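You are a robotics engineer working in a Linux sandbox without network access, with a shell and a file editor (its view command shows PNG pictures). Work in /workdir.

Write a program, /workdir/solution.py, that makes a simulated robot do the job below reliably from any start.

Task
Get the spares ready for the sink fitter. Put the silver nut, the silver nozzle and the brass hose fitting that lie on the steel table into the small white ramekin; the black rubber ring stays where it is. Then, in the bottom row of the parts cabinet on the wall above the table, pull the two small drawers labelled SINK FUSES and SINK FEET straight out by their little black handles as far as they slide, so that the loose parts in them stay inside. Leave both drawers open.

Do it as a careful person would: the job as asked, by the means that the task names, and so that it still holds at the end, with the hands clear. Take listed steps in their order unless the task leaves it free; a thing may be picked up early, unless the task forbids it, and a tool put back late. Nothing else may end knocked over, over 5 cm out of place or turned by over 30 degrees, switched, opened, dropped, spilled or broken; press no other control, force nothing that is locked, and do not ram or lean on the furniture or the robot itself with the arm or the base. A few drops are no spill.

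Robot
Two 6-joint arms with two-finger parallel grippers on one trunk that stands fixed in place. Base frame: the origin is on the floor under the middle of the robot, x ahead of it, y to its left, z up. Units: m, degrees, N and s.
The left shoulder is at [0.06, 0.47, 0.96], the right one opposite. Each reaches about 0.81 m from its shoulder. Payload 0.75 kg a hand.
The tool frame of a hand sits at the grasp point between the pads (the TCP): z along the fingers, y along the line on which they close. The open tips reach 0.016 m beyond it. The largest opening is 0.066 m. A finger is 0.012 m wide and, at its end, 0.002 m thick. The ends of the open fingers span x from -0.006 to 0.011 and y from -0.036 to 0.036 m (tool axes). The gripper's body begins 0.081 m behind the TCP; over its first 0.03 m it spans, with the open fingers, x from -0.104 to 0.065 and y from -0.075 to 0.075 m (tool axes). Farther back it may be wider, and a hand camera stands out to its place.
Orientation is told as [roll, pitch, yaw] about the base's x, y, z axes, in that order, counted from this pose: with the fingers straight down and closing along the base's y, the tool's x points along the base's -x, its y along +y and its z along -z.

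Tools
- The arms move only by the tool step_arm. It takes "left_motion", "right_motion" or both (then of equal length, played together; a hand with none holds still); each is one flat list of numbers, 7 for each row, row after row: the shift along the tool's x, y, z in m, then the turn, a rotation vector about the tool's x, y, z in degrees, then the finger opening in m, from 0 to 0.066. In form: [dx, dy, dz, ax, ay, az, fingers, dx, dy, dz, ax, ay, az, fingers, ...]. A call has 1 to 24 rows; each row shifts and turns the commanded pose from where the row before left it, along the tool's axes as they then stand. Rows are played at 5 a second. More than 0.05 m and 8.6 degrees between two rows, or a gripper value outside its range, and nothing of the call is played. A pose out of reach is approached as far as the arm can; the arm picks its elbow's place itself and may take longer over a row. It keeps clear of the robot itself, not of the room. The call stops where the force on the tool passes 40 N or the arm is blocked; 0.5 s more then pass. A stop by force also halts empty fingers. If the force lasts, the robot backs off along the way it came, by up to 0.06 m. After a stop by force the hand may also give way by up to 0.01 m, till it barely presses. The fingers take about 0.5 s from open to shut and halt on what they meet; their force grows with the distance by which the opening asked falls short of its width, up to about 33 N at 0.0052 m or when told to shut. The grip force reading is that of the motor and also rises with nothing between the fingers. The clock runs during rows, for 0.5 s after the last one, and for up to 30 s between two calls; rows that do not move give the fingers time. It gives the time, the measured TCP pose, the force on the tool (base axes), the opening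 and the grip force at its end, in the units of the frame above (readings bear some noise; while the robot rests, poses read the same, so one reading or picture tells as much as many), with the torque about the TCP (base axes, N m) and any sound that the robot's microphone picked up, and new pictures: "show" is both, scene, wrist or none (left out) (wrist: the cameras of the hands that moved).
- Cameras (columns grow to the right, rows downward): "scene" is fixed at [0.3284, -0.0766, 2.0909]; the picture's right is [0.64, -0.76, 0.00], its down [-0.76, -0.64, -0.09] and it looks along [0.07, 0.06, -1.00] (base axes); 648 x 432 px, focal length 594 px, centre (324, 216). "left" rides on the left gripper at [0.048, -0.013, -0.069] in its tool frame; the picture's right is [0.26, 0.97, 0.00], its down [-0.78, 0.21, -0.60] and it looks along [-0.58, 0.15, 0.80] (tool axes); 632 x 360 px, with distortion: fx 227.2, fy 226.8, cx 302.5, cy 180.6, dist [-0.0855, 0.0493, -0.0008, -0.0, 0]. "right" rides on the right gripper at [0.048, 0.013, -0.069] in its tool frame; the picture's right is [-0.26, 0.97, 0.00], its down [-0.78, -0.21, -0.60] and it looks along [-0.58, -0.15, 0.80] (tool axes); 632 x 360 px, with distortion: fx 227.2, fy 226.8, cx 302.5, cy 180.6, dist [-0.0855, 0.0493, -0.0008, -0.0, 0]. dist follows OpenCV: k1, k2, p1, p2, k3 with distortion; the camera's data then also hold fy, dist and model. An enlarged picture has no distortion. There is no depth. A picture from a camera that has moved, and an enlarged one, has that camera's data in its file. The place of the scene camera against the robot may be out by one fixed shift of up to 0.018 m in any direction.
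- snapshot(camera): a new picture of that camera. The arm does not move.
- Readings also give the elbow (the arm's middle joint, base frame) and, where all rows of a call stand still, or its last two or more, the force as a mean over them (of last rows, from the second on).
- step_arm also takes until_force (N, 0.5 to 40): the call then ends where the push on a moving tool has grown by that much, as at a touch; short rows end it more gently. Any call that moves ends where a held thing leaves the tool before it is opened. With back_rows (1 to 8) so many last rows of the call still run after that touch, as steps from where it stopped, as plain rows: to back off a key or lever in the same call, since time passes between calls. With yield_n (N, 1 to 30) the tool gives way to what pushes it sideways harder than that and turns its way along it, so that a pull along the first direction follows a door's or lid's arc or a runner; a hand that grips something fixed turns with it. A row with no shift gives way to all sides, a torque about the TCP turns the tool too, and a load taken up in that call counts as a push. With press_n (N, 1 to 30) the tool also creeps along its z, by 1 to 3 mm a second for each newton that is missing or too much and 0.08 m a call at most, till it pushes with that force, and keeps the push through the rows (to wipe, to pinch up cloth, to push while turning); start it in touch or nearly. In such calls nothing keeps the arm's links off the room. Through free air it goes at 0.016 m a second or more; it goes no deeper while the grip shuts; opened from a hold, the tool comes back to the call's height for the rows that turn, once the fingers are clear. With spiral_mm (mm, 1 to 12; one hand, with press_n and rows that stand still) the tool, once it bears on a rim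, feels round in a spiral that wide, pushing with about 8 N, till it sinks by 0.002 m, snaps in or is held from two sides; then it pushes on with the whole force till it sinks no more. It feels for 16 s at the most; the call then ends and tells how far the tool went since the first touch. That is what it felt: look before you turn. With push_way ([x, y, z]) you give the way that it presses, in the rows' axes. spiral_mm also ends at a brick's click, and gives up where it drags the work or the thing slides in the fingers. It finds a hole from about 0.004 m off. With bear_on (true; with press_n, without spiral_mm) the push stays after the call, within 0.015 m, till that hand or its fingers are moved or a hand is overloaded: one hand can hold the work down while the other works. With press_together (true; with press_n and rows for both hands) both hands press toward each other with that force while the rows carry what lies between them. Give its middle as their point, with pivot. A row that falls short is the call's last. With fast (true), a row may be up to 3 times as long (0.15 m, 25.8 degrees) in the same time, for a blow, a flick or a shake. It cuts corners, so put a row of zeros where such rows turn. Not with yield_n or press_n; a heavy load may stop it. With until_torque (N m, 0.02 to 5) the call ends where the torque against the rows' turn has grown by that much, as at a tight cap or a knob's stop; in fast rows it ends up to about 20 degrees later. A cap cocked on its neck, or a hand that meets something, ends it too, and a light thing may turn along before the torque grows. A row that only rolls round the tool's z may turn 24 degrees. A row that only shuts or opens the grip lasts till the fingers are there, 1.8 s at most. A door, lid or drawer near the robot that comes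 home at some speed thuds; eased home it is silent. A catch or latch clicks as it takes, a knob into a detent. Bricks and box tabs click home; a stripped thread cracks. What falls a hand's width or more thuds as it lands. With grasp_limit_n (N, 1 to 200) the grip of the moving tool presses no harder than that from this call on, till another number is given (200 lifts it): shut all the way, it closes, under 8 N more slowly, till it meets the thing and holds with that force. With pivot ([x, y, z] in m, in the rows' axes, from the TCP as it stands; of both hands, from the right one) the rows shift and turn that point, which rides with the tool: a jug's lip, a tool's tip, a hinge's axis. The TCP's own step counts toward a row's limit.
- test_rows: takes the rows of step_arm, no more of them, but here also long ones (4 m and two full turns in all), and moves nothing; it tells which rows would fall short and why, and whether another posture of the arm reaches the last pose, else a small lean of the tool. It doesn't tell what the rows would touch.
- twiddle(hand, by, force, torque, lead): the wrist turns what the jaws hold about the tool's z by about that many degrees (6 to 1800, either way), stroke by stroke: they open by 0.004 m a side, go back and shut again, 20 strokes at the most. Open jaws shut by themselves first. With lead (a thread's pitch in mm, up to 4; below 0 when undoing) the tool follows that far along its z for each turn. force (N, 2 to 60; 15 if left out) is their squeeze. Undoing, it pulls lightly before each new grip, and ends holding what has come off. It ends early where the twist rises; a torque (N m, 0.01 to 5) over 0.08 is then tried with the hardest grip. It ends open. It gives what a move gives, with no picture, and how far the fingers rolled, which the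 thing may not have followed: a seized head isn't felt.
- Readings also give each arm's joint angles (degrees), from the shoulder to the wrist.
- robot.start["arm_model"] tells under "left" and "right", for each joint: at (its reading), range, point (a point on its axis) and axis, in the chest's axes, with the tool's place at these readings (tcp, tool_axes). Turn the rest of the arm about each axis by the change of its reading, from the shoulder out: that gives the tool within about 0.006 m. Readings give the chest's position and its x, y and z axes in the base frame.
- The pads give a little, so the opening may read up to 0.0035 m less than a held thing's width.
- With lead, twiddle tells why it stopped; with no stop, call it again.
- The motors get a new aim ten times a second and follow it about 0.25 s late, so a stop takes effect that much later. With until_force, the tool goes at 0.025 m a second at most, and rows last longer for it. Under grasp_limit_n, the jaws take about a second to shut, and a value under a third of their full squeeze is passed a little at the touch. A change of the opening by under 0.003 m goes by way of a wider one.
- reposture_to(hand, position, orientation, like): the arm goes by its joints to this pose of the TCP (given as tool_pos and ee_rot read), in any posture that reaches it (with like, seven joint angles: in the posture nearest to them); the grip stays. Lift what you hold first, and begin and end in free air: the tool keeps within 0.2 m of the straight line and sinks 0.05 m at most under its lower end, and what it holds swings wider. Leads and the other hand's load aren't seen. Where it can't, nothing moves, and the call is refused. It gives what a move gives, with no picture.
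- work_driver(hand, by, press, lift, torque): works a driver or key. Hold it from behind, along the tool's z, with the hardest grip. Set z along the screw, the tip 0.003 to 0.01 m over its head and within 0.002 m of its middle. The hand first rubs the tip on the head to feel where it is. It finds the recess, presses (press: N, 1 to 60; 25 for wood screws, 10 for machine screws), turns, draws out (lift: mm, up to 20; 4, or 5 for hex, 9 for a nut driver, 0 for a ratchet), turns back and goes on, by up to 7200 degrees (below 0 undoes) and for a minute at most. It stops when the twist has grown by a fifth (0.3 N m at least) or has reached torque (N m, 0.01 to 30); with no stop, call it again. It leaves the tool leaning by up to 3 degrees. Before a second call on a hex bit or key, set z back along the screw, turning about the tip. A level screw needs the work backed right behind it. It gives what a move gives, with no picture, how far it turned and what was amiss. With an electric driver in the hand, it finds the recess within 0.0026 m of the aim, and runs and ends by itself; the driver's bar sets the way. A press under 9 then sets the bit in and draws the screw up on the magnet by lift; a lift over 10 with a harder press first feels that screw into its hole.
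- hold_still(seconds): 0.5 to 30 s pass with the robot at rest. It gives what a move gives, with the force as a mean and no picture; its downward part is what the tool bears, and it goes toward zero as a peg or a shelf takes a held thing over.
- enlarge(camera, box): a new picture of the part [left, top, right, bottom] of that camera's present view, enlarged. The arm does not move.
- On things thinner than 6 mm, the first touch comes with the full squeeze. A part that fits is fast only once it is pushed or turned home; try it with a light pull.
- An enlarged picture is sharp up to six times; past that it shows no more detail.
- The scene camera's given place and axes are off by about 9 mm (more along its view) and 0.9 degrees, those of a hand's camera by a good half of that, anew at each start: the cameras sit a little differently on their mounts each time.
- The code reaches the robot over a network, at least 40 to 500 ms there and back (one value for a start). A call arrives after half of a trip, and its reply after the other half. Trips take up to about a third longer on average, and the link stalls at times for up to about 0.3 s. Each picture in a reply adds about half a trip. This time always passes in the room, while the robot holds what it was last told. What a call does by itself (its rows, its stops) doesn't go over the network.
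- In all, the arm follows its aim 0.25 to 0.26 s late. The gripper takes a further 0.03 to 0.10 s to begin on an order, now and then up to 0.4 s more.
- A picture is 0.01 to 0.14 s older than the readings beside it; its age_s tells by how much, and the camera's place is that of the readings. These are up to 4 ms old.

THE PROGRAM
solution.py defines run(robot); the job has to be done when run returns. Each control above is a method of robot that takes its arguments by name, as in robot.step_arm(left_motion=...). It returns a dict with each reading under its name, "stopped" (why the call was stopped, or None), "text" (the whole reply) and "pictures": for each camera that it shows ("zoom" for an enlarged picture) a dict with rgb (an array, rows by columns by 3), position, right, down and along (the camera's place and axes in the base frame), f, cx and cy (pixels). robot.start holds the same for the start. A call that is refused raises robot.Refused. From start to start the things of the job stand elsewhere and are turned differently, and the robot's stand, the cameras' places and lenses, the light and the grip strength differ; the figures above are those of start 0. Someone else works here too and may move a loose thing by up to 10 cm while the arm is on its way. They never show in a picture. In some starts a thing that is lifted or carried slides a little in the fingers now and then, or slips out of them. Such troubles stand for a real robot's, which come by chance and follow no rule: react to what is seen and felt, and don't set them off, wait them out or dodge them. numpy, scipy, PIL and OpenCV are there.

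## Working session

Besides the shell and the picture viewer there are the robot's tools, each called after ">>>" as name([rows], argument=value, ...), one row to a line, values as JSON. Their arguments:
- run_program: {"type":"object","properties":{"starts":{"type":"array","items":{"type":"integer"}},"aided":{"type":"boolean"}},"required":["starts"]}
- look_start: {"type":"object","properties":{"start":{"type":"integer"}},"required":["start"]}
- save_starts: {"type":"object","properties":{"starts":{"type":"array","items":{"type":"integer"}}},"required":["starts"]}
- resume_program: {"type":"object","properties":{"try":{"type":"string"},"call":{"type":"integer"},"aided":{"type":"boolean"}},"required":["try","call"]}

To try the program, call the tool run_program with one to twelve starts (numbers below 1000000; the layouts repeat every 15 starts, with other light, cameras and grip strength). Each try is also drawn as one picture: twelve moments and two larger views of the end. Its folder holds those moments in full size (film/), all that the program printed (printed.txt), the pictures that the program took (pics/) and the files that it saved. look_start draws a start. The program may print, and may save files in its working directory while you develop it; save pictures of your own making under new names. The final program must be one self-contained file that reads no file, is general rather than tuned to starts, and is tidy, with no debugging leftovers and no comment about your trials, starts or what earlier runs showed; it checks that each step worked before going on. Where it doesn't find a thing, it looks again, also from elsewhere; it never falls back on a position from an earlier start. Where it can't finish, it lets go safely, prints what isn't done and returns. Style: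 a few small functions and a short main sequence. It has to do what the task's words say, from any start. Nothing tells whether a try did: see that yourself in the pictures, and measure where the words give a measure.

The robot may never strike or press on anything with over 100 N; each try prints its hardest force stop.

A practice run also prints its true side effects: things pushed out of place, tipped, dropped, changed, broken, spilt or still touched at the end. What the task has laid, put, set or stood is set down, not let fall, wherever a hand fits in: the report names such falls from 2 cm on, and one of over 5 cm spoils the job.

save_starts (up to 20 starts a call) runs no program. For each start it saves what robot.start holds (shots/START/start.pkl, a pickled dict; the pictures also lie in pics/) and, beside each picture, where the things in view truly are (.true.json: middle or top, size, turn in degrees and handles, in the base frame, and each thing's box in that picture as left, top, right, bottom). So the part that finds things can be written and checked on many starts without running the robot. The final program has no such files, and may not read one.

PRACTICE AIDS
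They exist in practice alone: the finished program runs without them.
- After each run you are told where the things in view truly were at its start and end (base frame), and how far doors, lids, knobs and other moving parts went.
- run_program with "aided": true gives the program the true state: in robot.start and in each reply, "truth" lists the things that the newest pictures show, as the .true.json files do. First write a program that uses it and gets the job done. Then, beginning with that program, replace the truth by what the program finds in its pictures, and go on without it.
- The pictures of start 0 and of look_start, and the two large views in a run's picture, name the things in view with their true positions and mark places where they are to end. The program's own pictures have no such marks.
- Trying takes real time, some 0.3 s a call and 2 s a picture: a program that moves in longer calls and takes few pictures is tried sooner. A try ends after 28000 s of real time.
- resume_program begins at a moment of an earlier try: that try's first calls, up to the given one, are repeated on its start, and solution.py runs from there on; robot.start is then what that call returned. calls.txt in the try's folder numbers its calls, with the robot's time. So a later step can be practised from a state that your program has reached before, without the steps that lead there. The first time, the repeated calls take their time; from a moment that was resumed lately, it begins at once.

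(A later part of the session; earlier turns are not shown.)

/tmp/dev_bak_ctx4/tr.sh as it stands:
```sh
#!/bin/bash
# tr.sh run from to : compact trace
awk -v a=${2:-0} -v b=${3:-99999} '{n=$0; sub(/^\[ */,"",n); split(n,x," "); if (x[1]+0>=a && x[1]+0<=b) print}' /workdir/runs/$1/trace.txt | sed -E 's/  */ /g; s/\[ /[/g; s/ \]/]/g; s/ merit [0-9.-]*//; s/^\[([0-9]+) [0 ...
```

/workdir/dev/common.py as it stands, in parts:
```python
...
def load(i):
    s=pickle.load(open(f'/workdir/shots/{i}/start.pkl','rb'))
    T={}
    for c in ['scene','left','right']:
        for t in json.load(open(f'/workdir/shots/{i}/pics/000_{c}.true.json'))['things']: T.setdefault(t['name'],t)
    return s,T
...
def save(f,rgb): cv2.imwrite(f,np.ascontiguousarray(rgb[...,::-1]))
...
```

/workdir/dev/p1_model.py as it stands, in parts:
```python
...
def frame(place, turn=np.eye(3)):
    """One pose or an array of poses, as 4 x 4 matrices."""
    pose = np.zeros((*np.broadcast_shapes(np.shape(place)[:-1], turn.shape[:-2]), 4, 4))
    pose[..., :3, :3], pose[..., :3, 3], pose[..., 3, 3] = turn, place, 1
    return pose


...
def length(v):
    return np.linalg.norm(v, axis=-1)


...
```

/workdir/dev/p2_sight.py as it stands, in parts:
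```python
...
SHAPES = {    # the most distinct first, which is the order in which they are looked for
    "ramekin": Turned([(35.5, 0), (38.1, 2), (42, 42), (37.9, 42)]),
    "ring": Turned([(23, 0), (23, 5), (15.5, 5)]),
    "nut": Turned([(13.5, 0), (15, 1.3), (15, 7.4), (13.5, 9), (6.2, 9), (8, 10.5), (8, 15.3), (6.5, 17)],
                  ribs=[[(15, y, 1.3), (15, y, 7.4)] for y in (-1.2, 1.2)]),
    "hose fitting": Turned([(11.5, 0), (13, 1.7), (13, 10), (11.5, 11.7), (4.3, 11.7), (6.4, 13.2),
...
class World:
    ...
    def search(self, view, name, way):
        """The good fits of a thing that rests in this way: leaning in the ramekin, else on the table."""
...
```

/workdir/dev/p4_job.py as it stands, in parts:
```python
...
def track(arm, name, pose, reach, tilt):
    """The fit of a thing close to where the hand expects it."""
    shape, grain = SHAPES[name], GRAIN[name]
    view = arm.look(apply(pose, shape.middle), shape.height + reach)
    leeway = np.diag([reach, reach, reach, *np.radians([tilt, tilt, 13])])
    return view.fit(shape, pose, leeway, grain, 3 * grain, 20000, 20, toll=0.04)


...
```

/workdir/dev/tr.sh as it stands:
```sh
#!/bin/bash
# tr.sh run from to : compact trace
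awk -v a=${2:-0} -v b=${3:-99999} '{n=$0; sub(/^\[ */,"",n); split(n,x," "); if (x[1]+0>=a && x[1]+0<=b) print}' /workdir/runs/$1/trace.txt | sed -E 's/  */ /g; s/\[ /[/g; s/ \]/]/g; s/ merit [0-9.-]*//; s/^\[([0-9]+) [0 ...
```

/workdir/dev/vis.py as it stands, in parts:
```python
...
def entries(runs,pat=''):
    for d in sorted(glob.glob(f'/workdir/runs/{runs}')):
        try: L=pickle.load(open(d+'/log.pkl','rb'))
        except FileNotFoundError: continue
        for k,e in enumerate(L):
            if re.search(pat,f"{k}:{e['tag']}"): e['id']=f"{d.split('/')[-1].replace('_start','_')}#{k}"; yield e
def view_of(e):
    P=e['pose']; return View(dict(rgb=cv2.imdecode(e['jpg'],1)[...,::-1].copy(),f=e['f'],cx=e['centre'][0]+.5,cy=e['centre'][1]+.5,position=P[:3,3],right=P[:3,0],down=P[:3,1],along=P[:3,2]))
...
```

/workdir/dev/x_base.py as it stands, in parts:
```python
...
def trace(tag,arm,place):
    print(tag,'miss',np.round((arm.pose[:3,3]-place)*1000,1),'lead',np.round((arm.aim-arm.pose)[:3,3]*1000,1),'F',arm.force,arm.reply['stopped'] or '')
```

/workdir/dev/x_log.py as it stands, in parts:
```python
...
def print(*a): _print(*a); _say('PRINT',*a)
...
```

View /tmp/m.png

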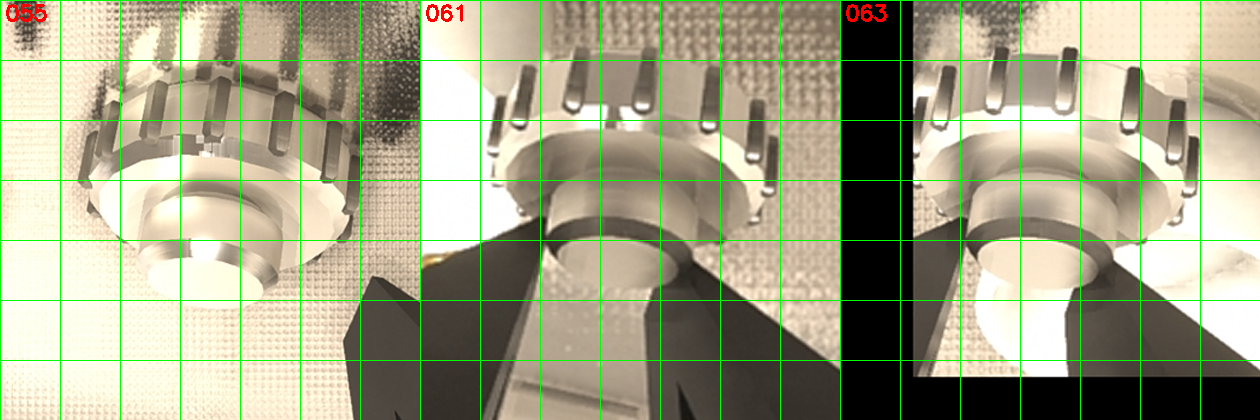

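```bash
cd /workdir/dev
for s in 610 307 625 630 631 632 633 634; do echo "=== $s"; ./tr.sh 031_start$s | awk '/== put_in_ramekin/{f=1;n=0} f&&/track#|find#/{printf "%s | ", $0; n++} f&&/load#/{f=0; print ""}' | sed -E 's/[0-9]+ (track|find)/\1/g; s/ramekin //g' | cut -c1-250; done
```

```text
=== 610
track#8 r12 score 0.51 shift [0.5 -1.8 0.4] tilt 0.8 | 
track#17 r12 score 0.62 shift [2 0.9 0.7] tilt 0.4 | 
track#28 r12 score 0.56 shift [0.1 -0.1 0.3] tilt 0.0 | 
=== 307
track#8 r12 score 0.45 shift [2.3 -1.7 0.2] tilt 0.3 | find#9 r20 score 0.63 shift [-0.5 -2.8 2] tilt 0.4 | 
track#20 r12 score 0.55 shift [0.8 -0.2 -0.3] tilt 0.4 | 
track#38 r12 score 0.39 shift [2.2 -0.4 0.1] tilt 0.9 | find#39 r20 score 0.70 shift [-1.2 0.1 0.6] tilt 0.5 | 
=== 625
track#8 r12 score 0.56 shift [-2.8 -2 0.8] tilt 0.5 | 
track#18 r12 score 0.65 shift [-1.1 0.6 0.7] tilt 0.5 | 
track#28 r12 score 0.57 shift [0.3 0.9 -0.1] tilt 0.4 | 
=== 630
track#9 r12 score 0.41 shift [1.2 -0.2 1.1] tilt 0.9 | find#10 r20 score 0.71 shift [-0.7 0.8 0.5] tilt 0.1 | 
track#19 r12 score 0.64 shift [-0.7 -1.7 1] tilt 0.3 | 
track#30 r12 score 0.55 shift [-0.5 1.1 0.1] tilt 0.5 | 
=== 631
find#12 r40 score 0.53 shift [12.8 -2.2 -8] tilt 5.0 | find#14 nozzle r20 score 0.73 shift [9.4 -1 -0.3] tilt 0.9 | track#15 nozzle r16 score 0.79 shift [-2 1.1 1.2] tilt 0.4 | track#16 nozzle r8 score 0.70 shift [0.2 0.3 0] tilt 0.5 | track#17 nozzl
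track#28 r12 score 0.41 shift [-0.9 1.1 0.2] tilt 0.6 | find#29 r20 score 0.71 shift [-0.6 1.9 -1.2] tilt 0.4 | 
track#40 r12 score 0.59 shift [1.3 -0.3 0.9] tilt 0.7 | 
=== 632
track#8 r12 score 0.60 shift [2.7 -1.9 0.2] tilt 0.1 | 
track#17 r12 score 0.68 shift [2.9 -1 0.9] tilt 0.5 | 
track#26 r12 score 0.57 shift [-2.5 1.9 0.7] tilt 0.6 | 
=== 633
track#9 r12 score 0.49 shift [4.1 0.5 0.8] tilt 0.7 | 
track#18 r12 score 0.64 shift [-1.9 1.3 0.9] tilt 0.4 | 
track#27 r12 score 0.65 shift [-0.2 2 1.3] tilt 0.5 | 
=== 634
track#10 r12 score 0.43 shift [1.4 -1.7 0.4] tilt 0.4 | find#11 r20 score 0.75 shift [-0.2 -0.2 0.4] tilt 0.4 | 
track#22 r12 score 0.65 shift [-0.2 1.5 -0.5] tilt 0.4 | 
track#34 r12 score 0.41 shift [-1.5 0.6 -1] tilt 0.2 | find#35 r20 score 0.70 shift [-0.2 1.8 -1.9] tilt 0.2 | 
```

```bash
cd /workdir/dev; for r in 027_start307 028_start601 028_start607 029_start609 029_start613 031_start631 031_start632 031_start633; do echo "=== $r"; ./tr.sh $r | awk '/== pick_up.*nut/{f=1} f{a[n++]=$0} f&&/fingers 0.0000/{for(i=n-5;i<n;i++)print a[i]; exit}' | cut -c1-130; done; cat show.py
```

```text
=== 027_start307
22 track#4 nut r8 score 0.59 shift [0.3 0.6 -0.2] tilt 0.4
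24 settle None calls 2 miss [0.8 -1.1 0.4] deg 1.2 lead [-0.5 0.7 -1.4] F [1.3, -1.7, 6.0] w 0.0463 bend 70
25 pause moved [-0.8 -0 -0.7]
26 track#5 nut r4 score 0.54 shift [0.4 -0.3 0.7] tilt 0.6
27 fingers 0.0000 moved [0.7 -1 1.1] lead [1.2 -0.7 12.1] F [-6.7, 5.0, -0.2] w 0.0277 bend 70
=== 028_start601
36 track#7 nut r4 score 0.66 shift [0.1 -0.2 -0.1] tilt 0.1
40 settle None calls 4 miss [-0.4 1.4 -3.2] deg 1.0 lead [-1.3 -3 25.6] F [15.6, -23.4, 0.1] w 0.046 bend 49
41 pause moved [-0 0.3 0.4]
42 track#8 nut r4 score 0.67 shift [0.1 0 -0] tilt 0.1
43 fingers 0.0000 moved [0.2 0.6 -0.2] lead [-1.4 -2.6 15.4] F [6.3, -8.6, 1.7] w 0.028 bend 49
=== 028_start607
22 track#4 nut r8 score 0.59 shift [0.6 -0 -0.2] tilt 0.6
23 settle None calls 1 miss [0.4 0.6 -1.1] deg 0.8 lead [0.9 -4.3 3.5] F [-12.5, 12.7, 2.3] w 0.0458 bend 69
24 pause moved [0.3 -0.3 -0.2]
25 track#5 nut r4 score 0.50 shift [-0.1 0.4 0.3] tilt 0.8
26 fingers 0.0000 moved [1 -0.6 0.3] lead [-0.3 -2.8 12.4] F [-2.9, 3.3, 0.5] w 0.0278 bend 69
=== 029_start609
22 track#4 nut r8 score 0.53 shift [0.5 -0.1 -0.7] tilt 0.3
24 settle None calls 2 miss [0.2 -0.1 -1.1] deg 0.7 lead [-1.7 -3.9 8.7] F [-10.1, 12.7, -0.7] w 0.0465 bend 46
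25 pause moved [-0.1 0 -0.1]
26 track#5 nut r4 score 0.49 shift [-0.4 0.1 0] tilt 0.2
27 fingers 0.0000 moved [0.3 -0.2 0.8] lead [-0.2 -3.4 18.8] F [0.3, -1.4, 0.6] w 0.0279 bend 46
=== 029_start613
20 track#4 nut r8 score 0.56 shift [-0 0.1 0.5] tilt 0.2
24 settle None calls 4 miss [0.9 -0.2 1] deg 0.8 lead [0.2 -0.5 8.7] F [11.3, 11.8, -3.3] w 0.046 bend 106
25 pause moved [-0.1 -0.1 0]
26 track#5 nut r4 score 0.57 shift [-0.5 -0.1 0.1] tilt 0.4
27 fingers 0.0000 moved [0.2 0.9 1.2] lead [0.2 0.6 2.5] F [6.2, 6.1, 0.8] w 0.0253 bend 106
=== 031_start631
40 track#9 nut r4 score 0.60 shift [-0.1 0.2 -0.2] tilt 0.2
43 settle None calls 3 miss [-0.1 0.9 -0.9] deg 1.7 lead [0.7 -1.6 25.4] F [15.4, -24.7, 0.3] w 0.0462 bend 51
44 pause moved [-1 -0.2 0.1]
45 track#10 nut r4 score 0.58 shift [0 -0.4 -0] tilt 0.2
46 fingers 0.0000 moved [-0.3 -1.1 1] lead [0.2 -2.3 15.5] F [2.7, -5.0, 0.7] w 0.0277 bend 51
=== 031_start632
25 track#6 nut r8 score 0.52 shift [0 -0.6 0.1] tilt 0.6
26 settle None calls 1 miss [0.5 -0.7 -0.1] deg 0.9 lead [4 3.3 2.9] F [-9.8, -11.4, 1.9] w 0.0467 bend 103
27 pause moved [-0.1 -0.5 -0.5]
28 track#7 nut r4 score 0.53 shift [0.1 -0.1 0.4] tilt 1.0
29 fingers 0.0000 moved [1.9 1 0.3] lead [1.7 2.4 8.2] F [0.6, 0.2, 0.3] w 0.0143 bend 103
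=== 031_start633
29 track#7 nut r4 score 0.70 shift [0.1 -0.1 -0.3] tilt 0.4
31 settle None calls 2 miss [0.5 0.3 -0.3] deg 1.2 lead [2 -2.4 10.8] F [-11.2, 9.1, -4.4] w 0.0453 bend 65
32 pause moved [0 -0.1 0.2]
33 track#8 nut r4 score 0.71 shift [0.1 0 0.1] tilt 0.4
34 fingers 0.0000 moved [0.9 0.4 0.2] lead [1.1 -2.8 11.4] F [-7.7, 8.8, -0.9] w 0.0145 bend 65
import sys,pickle,cv2,numpy as np,re,glob
# show.py run regex cols scale [raw]
run=sys.argv[1]; pat=sys.argv[2]; cols=int(sys.argv[3]); sc=float(sys.argv[4]); ims=[]
for d in sorted(glob.glob(f'/workdir/runs/{run}')):
  for k,e in enumerate(pickle.load(open(d+'/log.pkl','rb'))):
    if re.search(pat,f"{k}:{e['tag']}"):
        im=cv2.imdecode(e['jpg'],1); s=sc*632/im.shape[1] if e['tag']=='survey' else sc
        im=cv2.resize(im,None,fx=s,fy=s,interpolation=cv2.INTER_AREA)
        if len(sys.argv)<6:
          for P in e['pts']:
            for u in (P.astype(float)+.5)*s-.5:
                if np.all(abs(u)<5000): cv2.circle(im,(int(u[0]*16),int(u[1]*16)),7,(0,0,255),-1,cv2.LINE_AA,4)
        cv2.putText(im,f"{d.split('start')[-1]} {k}:{e['tag']}",(3,12),0,0.45,(0,255,255),1); ims.append(im)
H=max(i.shape[0] for i in ims);W=max(i.shape[1] for i in ims)
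o=np.zeros(((len(ims)+cols-1)//cols*H,cols*W,3),np.uint8)
for k,im in enumerate(ims): o[k//cols*H:k//cols*H+im.shape[0],k%cols*W:k%cols*W+im.shape[1]]=im
cv2.imwrite('/tmp/m.png',o); print(len(ims),o.shape)
```

```bash
cd /workdir/dev; cat t_track.py; echo ------; cat t_flow.py; echo ------; cat ed.py; ls ../runs | grep 030; ./tr.sh 030_start10 2>/dev/null | grep -E "FAULT|track.*ramekin r12|PRINT|spot" | head -20
```

```text
# replays logged close views through track(): true guess, and a guess displaced by 45 mm (nothing there)
import sys; sys.path.insert(0,'/workdir/dev')
from vis import *
import collections
print({n:len(s.loops) for n,s in SHAPES.items()})
class A:
    def look(s,*a): return s.v
a=A(); R=collections.defaultdict(list)
for e in entries(sys.argv[1],'^[0-9]+:(nut|nozzle|hose fitting|ramekin) '):
    if e['reach']>0.02: continue
    a.v=view_of(e); n=e['name']; sh=SHAPES[n]; g=e['guess']; d=length(apply(g,sh.middle)-e['hand'][:3,3])
    kind,reach,tilt=('load',0.01,25) if e['reach']<0.01 else ('rim',0.01,3) if n=='ramekin' else ('far',0.016,3) if d>0.062 else ('mid',0.008,3) if d>0.04 else ('grip',0.004,3)
    if n=='nut':
        g=max((g@frame([0,0,0],rot('z',y)) for y in (0,13)),key=lambda g:track(a,n,g,reach,tilt).score)
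    f=track(a,n,g,reach,tilt); sft=apply(f.pose,sh.middle)-apply(g,sh.middle); old=apply(e['fit'],sh.middle)-apply(g,sh.middle)
    off=frame(0.03*e['hand'][:3,1])@g
    f2=track(a,n,off,reach,tilt)
    R[n,kind].append((f.score,1000*length(sft),f2.score))
    if f.score<0.3 or length(sft-old)>0.004: print(e['id'],kind,e['tag'],f"new {f.score:.2f}",(1000*sft).round(),'old',(1000*old).round())
for k in sorted(R):
    r=np.array(R[k]); print(k,len(r),'true',np.percentile(r[:,0],[0,10,50]).round(2),'shift',np.percentile(r[:,1],[50,90,100]).round(1),'false',np.percentile(r[:,2],[50,90,100]).round(2))
------
# dry run on a purely kinematic stand-in: catches Python errors and planning dead ends only
import sys,os
os.chdir('/tmp'); sys.path.insert(0,'/workdir/dev')
for f in ('p1_model','p2_sight','p3_arm','p4_job'): exec(compile(open(f'/workdir/dev/{f}.py').read(),f'/workdir/dev/{f}.py','exec'))
from common import load,origin,RC
NAMES={'nut':'wash arm nut','nozzle':'rinse nozzle','hose fitting':'hose tail','ramekin':'ramekin'}
s0,T=load(int(sys.argv[1]))
class Fake:
    class Refused(Exception): pass
    def __init__(s):
        s.start=s0; s.pose={k:frame(s0[k+'_tool_pos'],rot('xyz',s0[k+'_ee_rot'])@np.diag([-1.,1,-1])) for k in SHOULDER}; s.w={k:.066 for k in SHOULDER}; s.t=0; s.aim=dict(s.pose)
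        s.cam={k:np.linalg.inv(s.pose[k])@View(s0['pictures'][k]).pose for k in SHOULDER}
    def rep(s):
        r=dict(stopped=None,text='',time=s.t)
        for k,P in s.pose.items():
            r[k+'_tool_pos']=P[:3,3]; r[k+'_ee_rot']=Rotation.from_matrix(P[:3,:3]@np.diag([-1.,1,-1])).as_euler('xyz',degrees=True); r[k+'_grip_width']=s.w[k]
        return r
    def step_arm(s,**kw):
        for k in SHOULDER:
            rows=np.reshape(kw.get(k+'_motion',[]),(-1,7)); assert len(rows)<=24
            for r in rows:
                assert length(r[:3])<=.05 and length(r[3:6])<=8.6
                s.aim[k]=s.aim[k]@frame(r[:3],Rotation.from_rotvec(r[3:6],degrees=True).as_matrix()); s.w[k]=max(r[6],.014); s.t+=.2
                c,q=inverse(k,s.aim[k]),inverse(k,s.pose[k]); b=float(os.environ.get('K',1.05))*np.radians([0.13,0.45+1.05*length((s.pose[k][:3,3]-SHOULDER[k])[:2]),0.3,0.1,0.17,0.05])
                s.pose[k]=forward(k,np.clip(q,c-b,c+b))[1]
                if s.pose[k][2,3]>1.15 and r[6]==0 and (s.pose[k][:3,3]-origin(T))@RC[:,1]>.128: s.pose[k][:3,3]-=RC[:,1]*((s.pose[k][:3,3]-origin(T))@RC[:,1]-.128)
        s.t+=.7; return s.rep()
    def reposture_to(s,hand,position,orientation,like): s.aim[hand]=s.pose[hand]=frame(position,rot('xyz',orientation)@np.diag([-1.,1,-1])); return s.rep()
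    def snapshot(s,camera): return dict(pictures={camera:s0['pictures'][camera]})
    def enlarge(s,camera,box):
        p=dict(s0['pictures'][camera]); H,W=p['rgb'].shape[:2]; assert 0<=box[0]<box[2]<=W and 0<=box[1]<box[3]<=H,box
        k=W/(box[2]-box[0]); p['rgb']=cv2.resize(p['rgb'][box[1]:box[3],box[0]:box[2]],(W,H),interpolation=cv2.INTER_CUBIC); p['f']*=k; p['cx']=(p['cx']-box[0])*k; p['cy']=(p['cy']-box[1])*k
        if camera!='scene':
            C=s.pose[camera]@s.cam[camera]; p.update(position=C[:3,3],right=C[:3,0],down=C[:3,1],along=C[:3,2])
        return dict(pictures=dict(zoom=p))
real=View.fit
def fit(v,shape,pose,leeway,grain,blur,tries=0,rounds=0,toll=0):
    real(v,shape,pose,leeway,grain,blur,50,1); return Fit(.6,5+(pose[2,2]>.99),pose)
View.fit=fit; right_colour=lambda *a:True
label_misfit=lambda v,room,h,text:0.2 if (text=='SINK FEET')==(h[0]<.05) else .6
def find_room(w): w.room=frame(origin(T),RC); w.correction=np.eye(4); w.scene=View(s0['pictures']['scene']); w.first=True
World.find_room=find_room
def survey(w,names=None):
    w.table_view()
    if w.first:
        for k,n in NAMES.items():
            if n in T and k not in sys.argv[2:]: w.things[k]=SHAPES[k].resting(np.array(T[n]['centre']))
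    w.first=False; return {}
World.survey=survey
exec(compile(open('/workdir/dev/x_log.py').read(),'/workdir/dev/x_log.py','exec'))
if os.environ.get('CARRY'):
    def _carry(r,c,arm,path,pace):
        if c and len(path)>20:
            P=apply(arm.true(path)[1]@c[1],SHAPES[c[0]].middle); low=P[:,2]-SHAPES[c[0]].height/2-TABLE_Z; off=arm.world.off_table(P); way=length(np.diff(P,axis=0)).sum()
            if way>0.03: _print(f"  {c[0][:4]} way {way*1000:.0f}/{length(P[0]-P[-1])*1000:.0f} top {low.max()*1000:.0f} edge {-off.max()*1000:.0f} (ends {-off[0]*1000:.0f} {-off[-1]*1000:.0f}) gap {arm.clearance(path,arm.grip)[5:-5].min()*1000:.0f}",end=';')
    _wrap(Arm,'follow',_carry,lambda arm,*a:arm.load)
    open_drawers=lambda arm:LABELS
run(Fake())
------
def sub(f,pairs):
    s=open(f).read()
    for a,b in pairs:
        assert s.count(a)==1,(f,a,s.count(a))
        s=s.replace(a,b)
    open(f,'w').write(s)
def between(f,a,b,new):
    s=open(f).read(); i=s.index(a); j=s.index(b,i+1); open(f,'w').write(s[:i]+new+s[j:])
030_start10
030_start12
030_start14
030_start4
0 ## FAULT ['nodrawers', None]
15 spot True offsets [0.3 0.1 -0.2 -0.1 -1.2 0.1] shift [4.5 -0.9 -0.7]
17 spot True offsets [0 -0 -0.2 -0.3 -0.6 0.1] shift [7.7 1.3 1.5]
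33 ## FAULT ['ramekin', 'nut', [0.04, -0.03]]
35 track#9 ramekin r12 score 0.14 shift [-1.6 7.2 -3.3] tilt 0.6
38 spot False offsets [0.2 0.1 -0.3 -1.1 -0.5 2] shift [8.7 4.4 0.5]
50 spot True offsets [0 0 -0 -1.1 -0.7 1.7] shift [9.1 2.9 0.5]
70 spot True offsets [0.2 -0.1 0 -1.2 -0.7 2.1] shift [7.8 2.4 0.8]
72 spot True offsets [0.2 -0.2 0.1 -1.3 -0.6 2.6] shift [7.4 3.1 -0.3]
98 ## FAULT ['ramekin', 'nozzle', [-0.02, 0.01]]
100 track#25 ramekin r12 score 0.22 shift [12.3 -5.3 10] tilt 1.1
102 spot True offsets [0.2 0.1 -0.3 -1.2 -0.5 2.4] shift [-11.5 12.2 -1]
122 spot True offsets [0.3 0.1 -0.4 -1.2 -0.4 2.7] shift [8 3.2 -0.9]
124 spot True offsets [0.2 0.1 -0.5 -1.3 -0.3 2.9] shift [4.3 4.2 -0.2]
144 ## FAULT ['ramekin', 'hose fitting', [0.05, -0.06]]
146 track#36 ramekin r12 score 0.14 shift [10 -2.6 10.4] tilt 0.0
149 spot False offsets [-0.1 0.2 -0.6 -1.3 -0.4 2.7] shift [6.7 8.2 -0.1]
161 spot True offsets [-0.1 0.2 -0.4 -1.3 -0.6 2.8] shift [8.8 6.1 -0.4]
178 PRINT Not done: SINK FUSES is not fully open; SINK FEET is not fully open.
```

```bash
cd /workdir/dev; cat vis.py | head -40; cat > t_false.py <<'E'
# over-rim pictures: score of the ramekin track when the guess is displaced (ramekin moved by someone)
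import sys; sys.path.insert(0,'/workdir/dev')
from vis import *
class A:
    def look(s,*a): return s.v
a=A(); R=[]; rnd=np.random.default_rng(1)
for e in entries(sys.argv[1],'^[0-9]+:track ramekin '):
    a.v=view_of(e); g=e['fit']; sh=SHAPES['ramekin']
    t=track(a,'ramekin',e['guess'],0.012,3).score
    for d in (0.02,0.03,0.045,0.06,0.08):
        an=rnd.uniform(0,6.3); off=frame([d*np.cos(an),d*np.sin(an),0])@g
        f=track(a,'ramekin',off,0.012,3); R.append((d,t,f.score,length((f.pose-g)[:3,3])))
R=np.array(R); print('true',np.percentile(R[:,1],[0,5,25,50]).round(2))
for d in np.unique(R[:,0]):
    r=R[(R[:,0]==d)&(R[:,3]>0.006)]; print(d,len(r),np.percentile(r[:,2],[50,90,97,100]).round(2))
E
export OMP_NUM_THREADS=1 OPENBLAS_NUM_THREADS=1; time python3 t_false.py '031_*'
```

```text
import sys,pickle,time,re,glob
for _f in ('p1_model','p2_sight','p3_arm','p4_job'): exec(compile(open(f'/workdir/dev/{_f}.py').read(),f'/workdir/dev/{_f}.py','exec'))
from common import load,origin,RC,save
np.set_printoptions(suppress=True,linewidth=200)
NAMES={'nut':'wash arm nut','nozzle':'rinse nozzle','hose fitting':'hose tail','ramekin':'ramekin'}
def entries(runs,pat=''):
    for d in sorted(glob.glob(f'/workdir/runs/{runs}')):
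        try: L=pickle.load(open(d+'/log.pkl','rb'))
        except FileNotFoundError: continue
        for k,e in enumerate(L):
            if re.search(pat,f"{k}:{e['tag']}"): e['id']=f"{d.split('/')[-1].replace('_start','_')}#{k}"; yield e
def view_of(e):
    P=e['pose']; return View(dict(rgb=cv2.imdecode(e['jpg'],1)[...,::-1].copy(),f=e['f'],cx=e['centre'][0]+.5,cy=e['centre'][1]+.5,position=P[:3,3],right=P[:3,0],down=P[:3,1],along=P[:3,2]))
def draw(view,shape,pose,im=None,k=1,col=(255,0,0)):
    if im is None: im=cv2.resize(view.rgb,None,fx=k,fy=k,interpolation=cv2.INTER_CUBIC)
    for u in (view.project(view.outline(shape,pose)[0])+.5)*k-.5:
        if np.all(abs(u)<5000): cv2.circle(im,(int(u[0]*16),int(u[1]*16)),9,col,-1,cv2.LINE_AA,4)
    return im
def crop(view,shape,pose,size=260,rad=0.028,text='',over=True):
    c=apply(pose,[0,0,getattr(shape,'height',0)/2]); u=view.project(c); r=rad*view.f/((c-view.eye)@view.pose[:3,2]); k=size/2/r
    im=cv2.warpAffine(view.rgb,np.array([[k,0,size/2-k*u[0]],[0,k,size/2-k*u[1]]]),(size,size),flags=cv2.INTER_CUBIC)
    if over:
        for v in (view.project(view.outline(shape,pose)[0])-u)*k+size/2: cv2.circle(im,(int(v[0]*16),int(v[1]*16)),8,(255,0,0),-1,cv2.LINE_AA,4)
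    cv2.putText(im,text,(2,12),0,0.42,(255,255,0),1); return im
def sheet(ims,cols,f='/tmp/m.png'):
    H=max(i.shape[0] for i in ims);W=max(i.shape[1] for i in ims)
    o=np.zeros(((len(ims)+cols-1)//cols*H,cols*W,3),np.uint8)
    for k,im in enumerate(ims): o[k//cols*H:k//cols*H+im.shape[0],k%cols*W:k%cols*W+im.shape[1]]=im
    save(f,o)
true [0.38 0.4  0.48 0.56]
0.02 40 [0.32 0.41 0.45 0.45]
0.03 48 [0.2  0.28 0.32 0.37]
0.045 48 [0.16 0.22 0.24 0.28]
0.06 48 [0.14 0.21 0.24 0.26]
0.08 48 [0.14 0.21 0.27 0.31]
real	0m17.048s
user	0m18.911s
sys	0m0.744s
```

```bash
cd /workdir/runs; python3 - <<'E'
import glob,re,os,numpy as np
for d in sorted(glob.glob('02[789]_*')+glob.glob('031_*')):
    out=[]
    for l in open(d+'/trace.txt'):
        m=re.search(r'load#\d+ (.*) r\d+ score ([\d.]+)\s+shift \[(.*)\] tilt ([\d.]+)',l)
        if m:
            s=np.array(m.group(3).split(),float); out.append(f"{m.group(1)[:4]} {np.linalg.norm(s):.1f}{'!' if np.linalg.norm(s)>3 else ''} z{s[2]:+.1f} t{float(m.group(4)):.0f}")
        if 'slipped' in l: out.append('SLIP')
    if any('!' in o or 'SLIP' in o for o in out): print(d[4:],' | '.join(out))
E
cd 033_start646; cut -c1-60 calls.txt | sed -n 17,50p | tr '\n' ';'; ls pics | sed -n 35,70p | grep png | tr '\n' ' '
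```

```text
start307 SLIP | nozz 1.2 z+0.1 t10 | hose 2.1 z+1.8 t2 | hose 0.2 z-0.2 t10
start610 SLIP | nozz 1.2 z-0.0 t13 | hose 0.9 z-0.0 t16
start613 SLIP | nozz 0.9 z+0.4 t10 | hose 2.2 z+0.6 t11 | nut 1.1 z-0.9 t3
start630 nut 3.4! z-3.0 t14 | nozz 0.4 z-0.2 t5 | hose 0.5 z-0.3 t14
start631 SLIP | nozz 1.1 z-0.6 t14 | hose 0.5 z-0.0 t11 | nut 0.7 z-0.1 t121
17 41.2 s step_arm;18 41.4 s enlarge;19 44.5 s step_arm;20 47.1 s step_arm;21 47.3 s enlarge;22 52.2 s step_arm;23 53.2 s step_arm;24 53.4 s enlarge;25 55.7 s step_arm;26 56.6 s step_arm;27 56.9 s enlarge;28 58.9 s step_arm;29 59.9 s step_arm;30 60.1 s enlarge;31 62.0 s step_arm;32 64.4 s step_arm;33 71.1 s step_arm;34 71.4 s snapshot;35 71.7 s enlarge;36 72.1 s enlarge;37 72.5 s enlarge;38 72.8 s enlarge;39 73.5 s enlarge;40 73.8 s enlarge;41 74.3 s enlarge;42 74.6 s enlarge;43 75.0 s enlarge;44 86.6 s step_arm;45 91.2 s step_arm;46 91.5 s enlarge;47 93.3 s step_arm;48 96.7 s step_arm;49 96.9 s enlarge;50 97.4 s enlarge;029_zoom.png 032_zoom.png 036_zoom.png 042_scene.png 043_zoom.png 044_zoom.png 045_zoom.png 046_zoom.png 047_zoom.png 048_zoom.png 049_zoom.png 050_zoom.png 051_zoom.png 055_zoom.png 059_zoom.png 060_zoom.png 064_zoom.png 067_zoom.png 
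```

```bash
cd /workdir/runs/033_start646/pics; python3 - <<'E'
import json, numpy as np
from PIL import Image, ImageDraw
names=['029','032','036','059']
ims=[]
for n in names:
    im=Image.open(f'{n}_zoom.png').convert('RGB')
    ImageDraw.Draw(im).text((5,5),n,fill=(255,255,0)); ims.append(im.resize((474,270)))
m=Image.new('RGB',(474*2,270*2))
for k,im in enumerate(ims): m.paste(im,(474*(k%2),270*(k//2)))
m.save('/tmp/m.png')
E
cd /workdir/runs; for r in 027_start307 029_start610 029_start613 031_start631; do echo == $r; /workdir/dev/tr.sh $r | grep -B4 -m1 "STOP" | cut -c1-170; done
```

```text
== 027_start307
29 travel left at [663.8 124.9 961.2] pitch 45 q [-29 58 37 1 41 0] miss [0.3 1.2 2.6] lead [1.6 -0 3.7] F [-25.9, 13.6, -4.0] w 0.0277 bend 36
30 find#6 ramekin r20 score 0.41 NONE shift [2.2 -4.9 0.3] tilt 2.0
31 find#7 ramekin r60 score 0.41 NONE shift [35.1 49.3 14.4] tilt 1.9
31 spot False offsets [-0.7 -0.2 -0 -1.8 0 0.7] shift [-4.3 -2 0.2]
32 STOP stopped in row 6 (left hand): the held thing left the tool; the commanded pose is now the measured one | 
== 029_start610
28 find#6 ramekin r20 score 0.52 NONE shift [0.8 -1.4 0.5] tilt 1.1
29 find#7 ramekin r60 score 0.48 NONE shift [0.4 -1.1 0.7] tilt 0.8
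29 spot False offsets [0.7 0 -0.3 -0.5 -0.3 0.9] shift [-2.3 16.7 -0.2]
29 detour via [0 -5 8 1 -6 2] least gap 22
30 STOP stopped in row 9 (left hand): the held thing left the tool; the commanded pose is now the measured one | 
== 029_start613
24 settle None calls 4 miss [0.9 -0.2 1] deg 0.8 lead [0.2 -0.5 8.7] F [11.3, 11.8, -3.3] w 0.046 bend 106
25 pause moved [-0.1 -0.1 0]
26 track#5 nut r4 score 0.57 shift [-0.5 -0.1 0.1] tilt 0.4
27 fingers 0.0000 moved [0.2 0.9 1.2] lead [0.2 0.6 2.5] F [6.2, 6.1, 0.8] w 0.0253 bend 106
28 STOP stopped in row 4 (right hand): the held thing left the tool; the commanded pose is now the measured one | 
== 031_start631
47 picked offsets [-0.2 -0.2 -0.1 -2.5 -1.3 1.2] shift [-8.8 9.3 -0.2]
47 == put_in_ramekin left []
47 release plan fall 1 slot [8.7 -17.2] held [11 0 24.6] at [520 49.9 915.4] pitch 60 q [-39 54 46 -12 54 27]
47 detour via [8 -14 22 -19 -21 6] least gap 20
48 STOP stopped in row 7 (left hand): the held thing left the tool; the commanded pose is now the measured one | 
```

View /tmp/m.png

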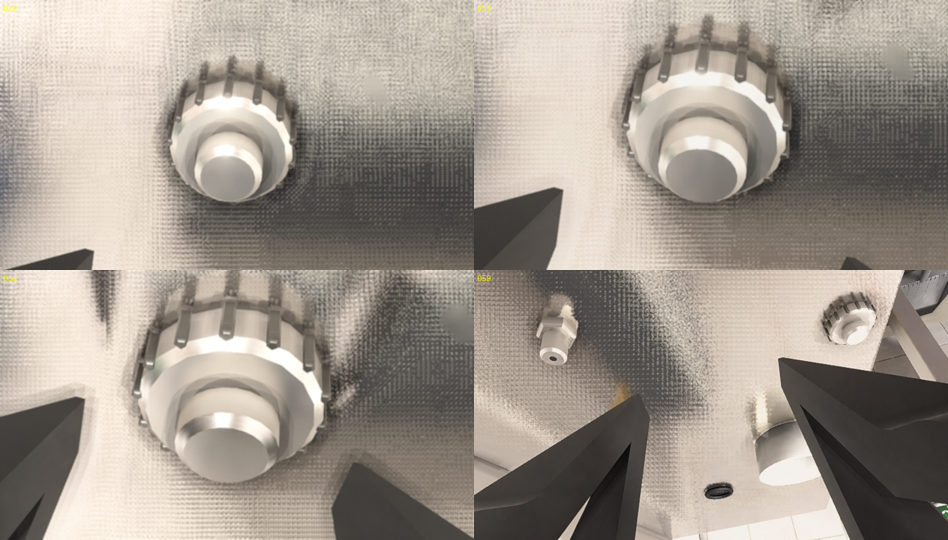

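```bash
cd /workdir/runs/033_start646/pics; python3 - <<'E'
import json, numpy as np, cv2,glob
def crop(n):
    d=json.load(open(n+'.json')); im=cv2.imread(n+'.png')
    p=np.array([0.386,-0.024,0.888])-d['position']; z=p@d['along']; u=d['cx']+d['f']*(p@d['right'])/z; v=d['cy']+d['f']*(p@d['down'])/z
    k=4*594/d['f']; return cv2.warpAffine(im,np.array([[k,0,200-k*u],[0,k,200-k*v]]),(400,400),flags=cv2.INTER_CUBIC)
def mosaic(ns):
    o=np.zeros((400,400,3),np.uint8)
    for n in ns:
        c=crop(n); o=np.where(c.sum(-1,keepdims=True)>0,c,o)
    return o
a=mosaic(['008_scene']+[f'{k:03d}_zoom' for k in range(9,18)]); b=mosaic(['042_scene']+[f'{k:03d}_zoom' for k in range(43,52)])
cv2.imwrite('/tmp/m.png',np.hstack([a,b]))
E
```

```text
(no output)
```

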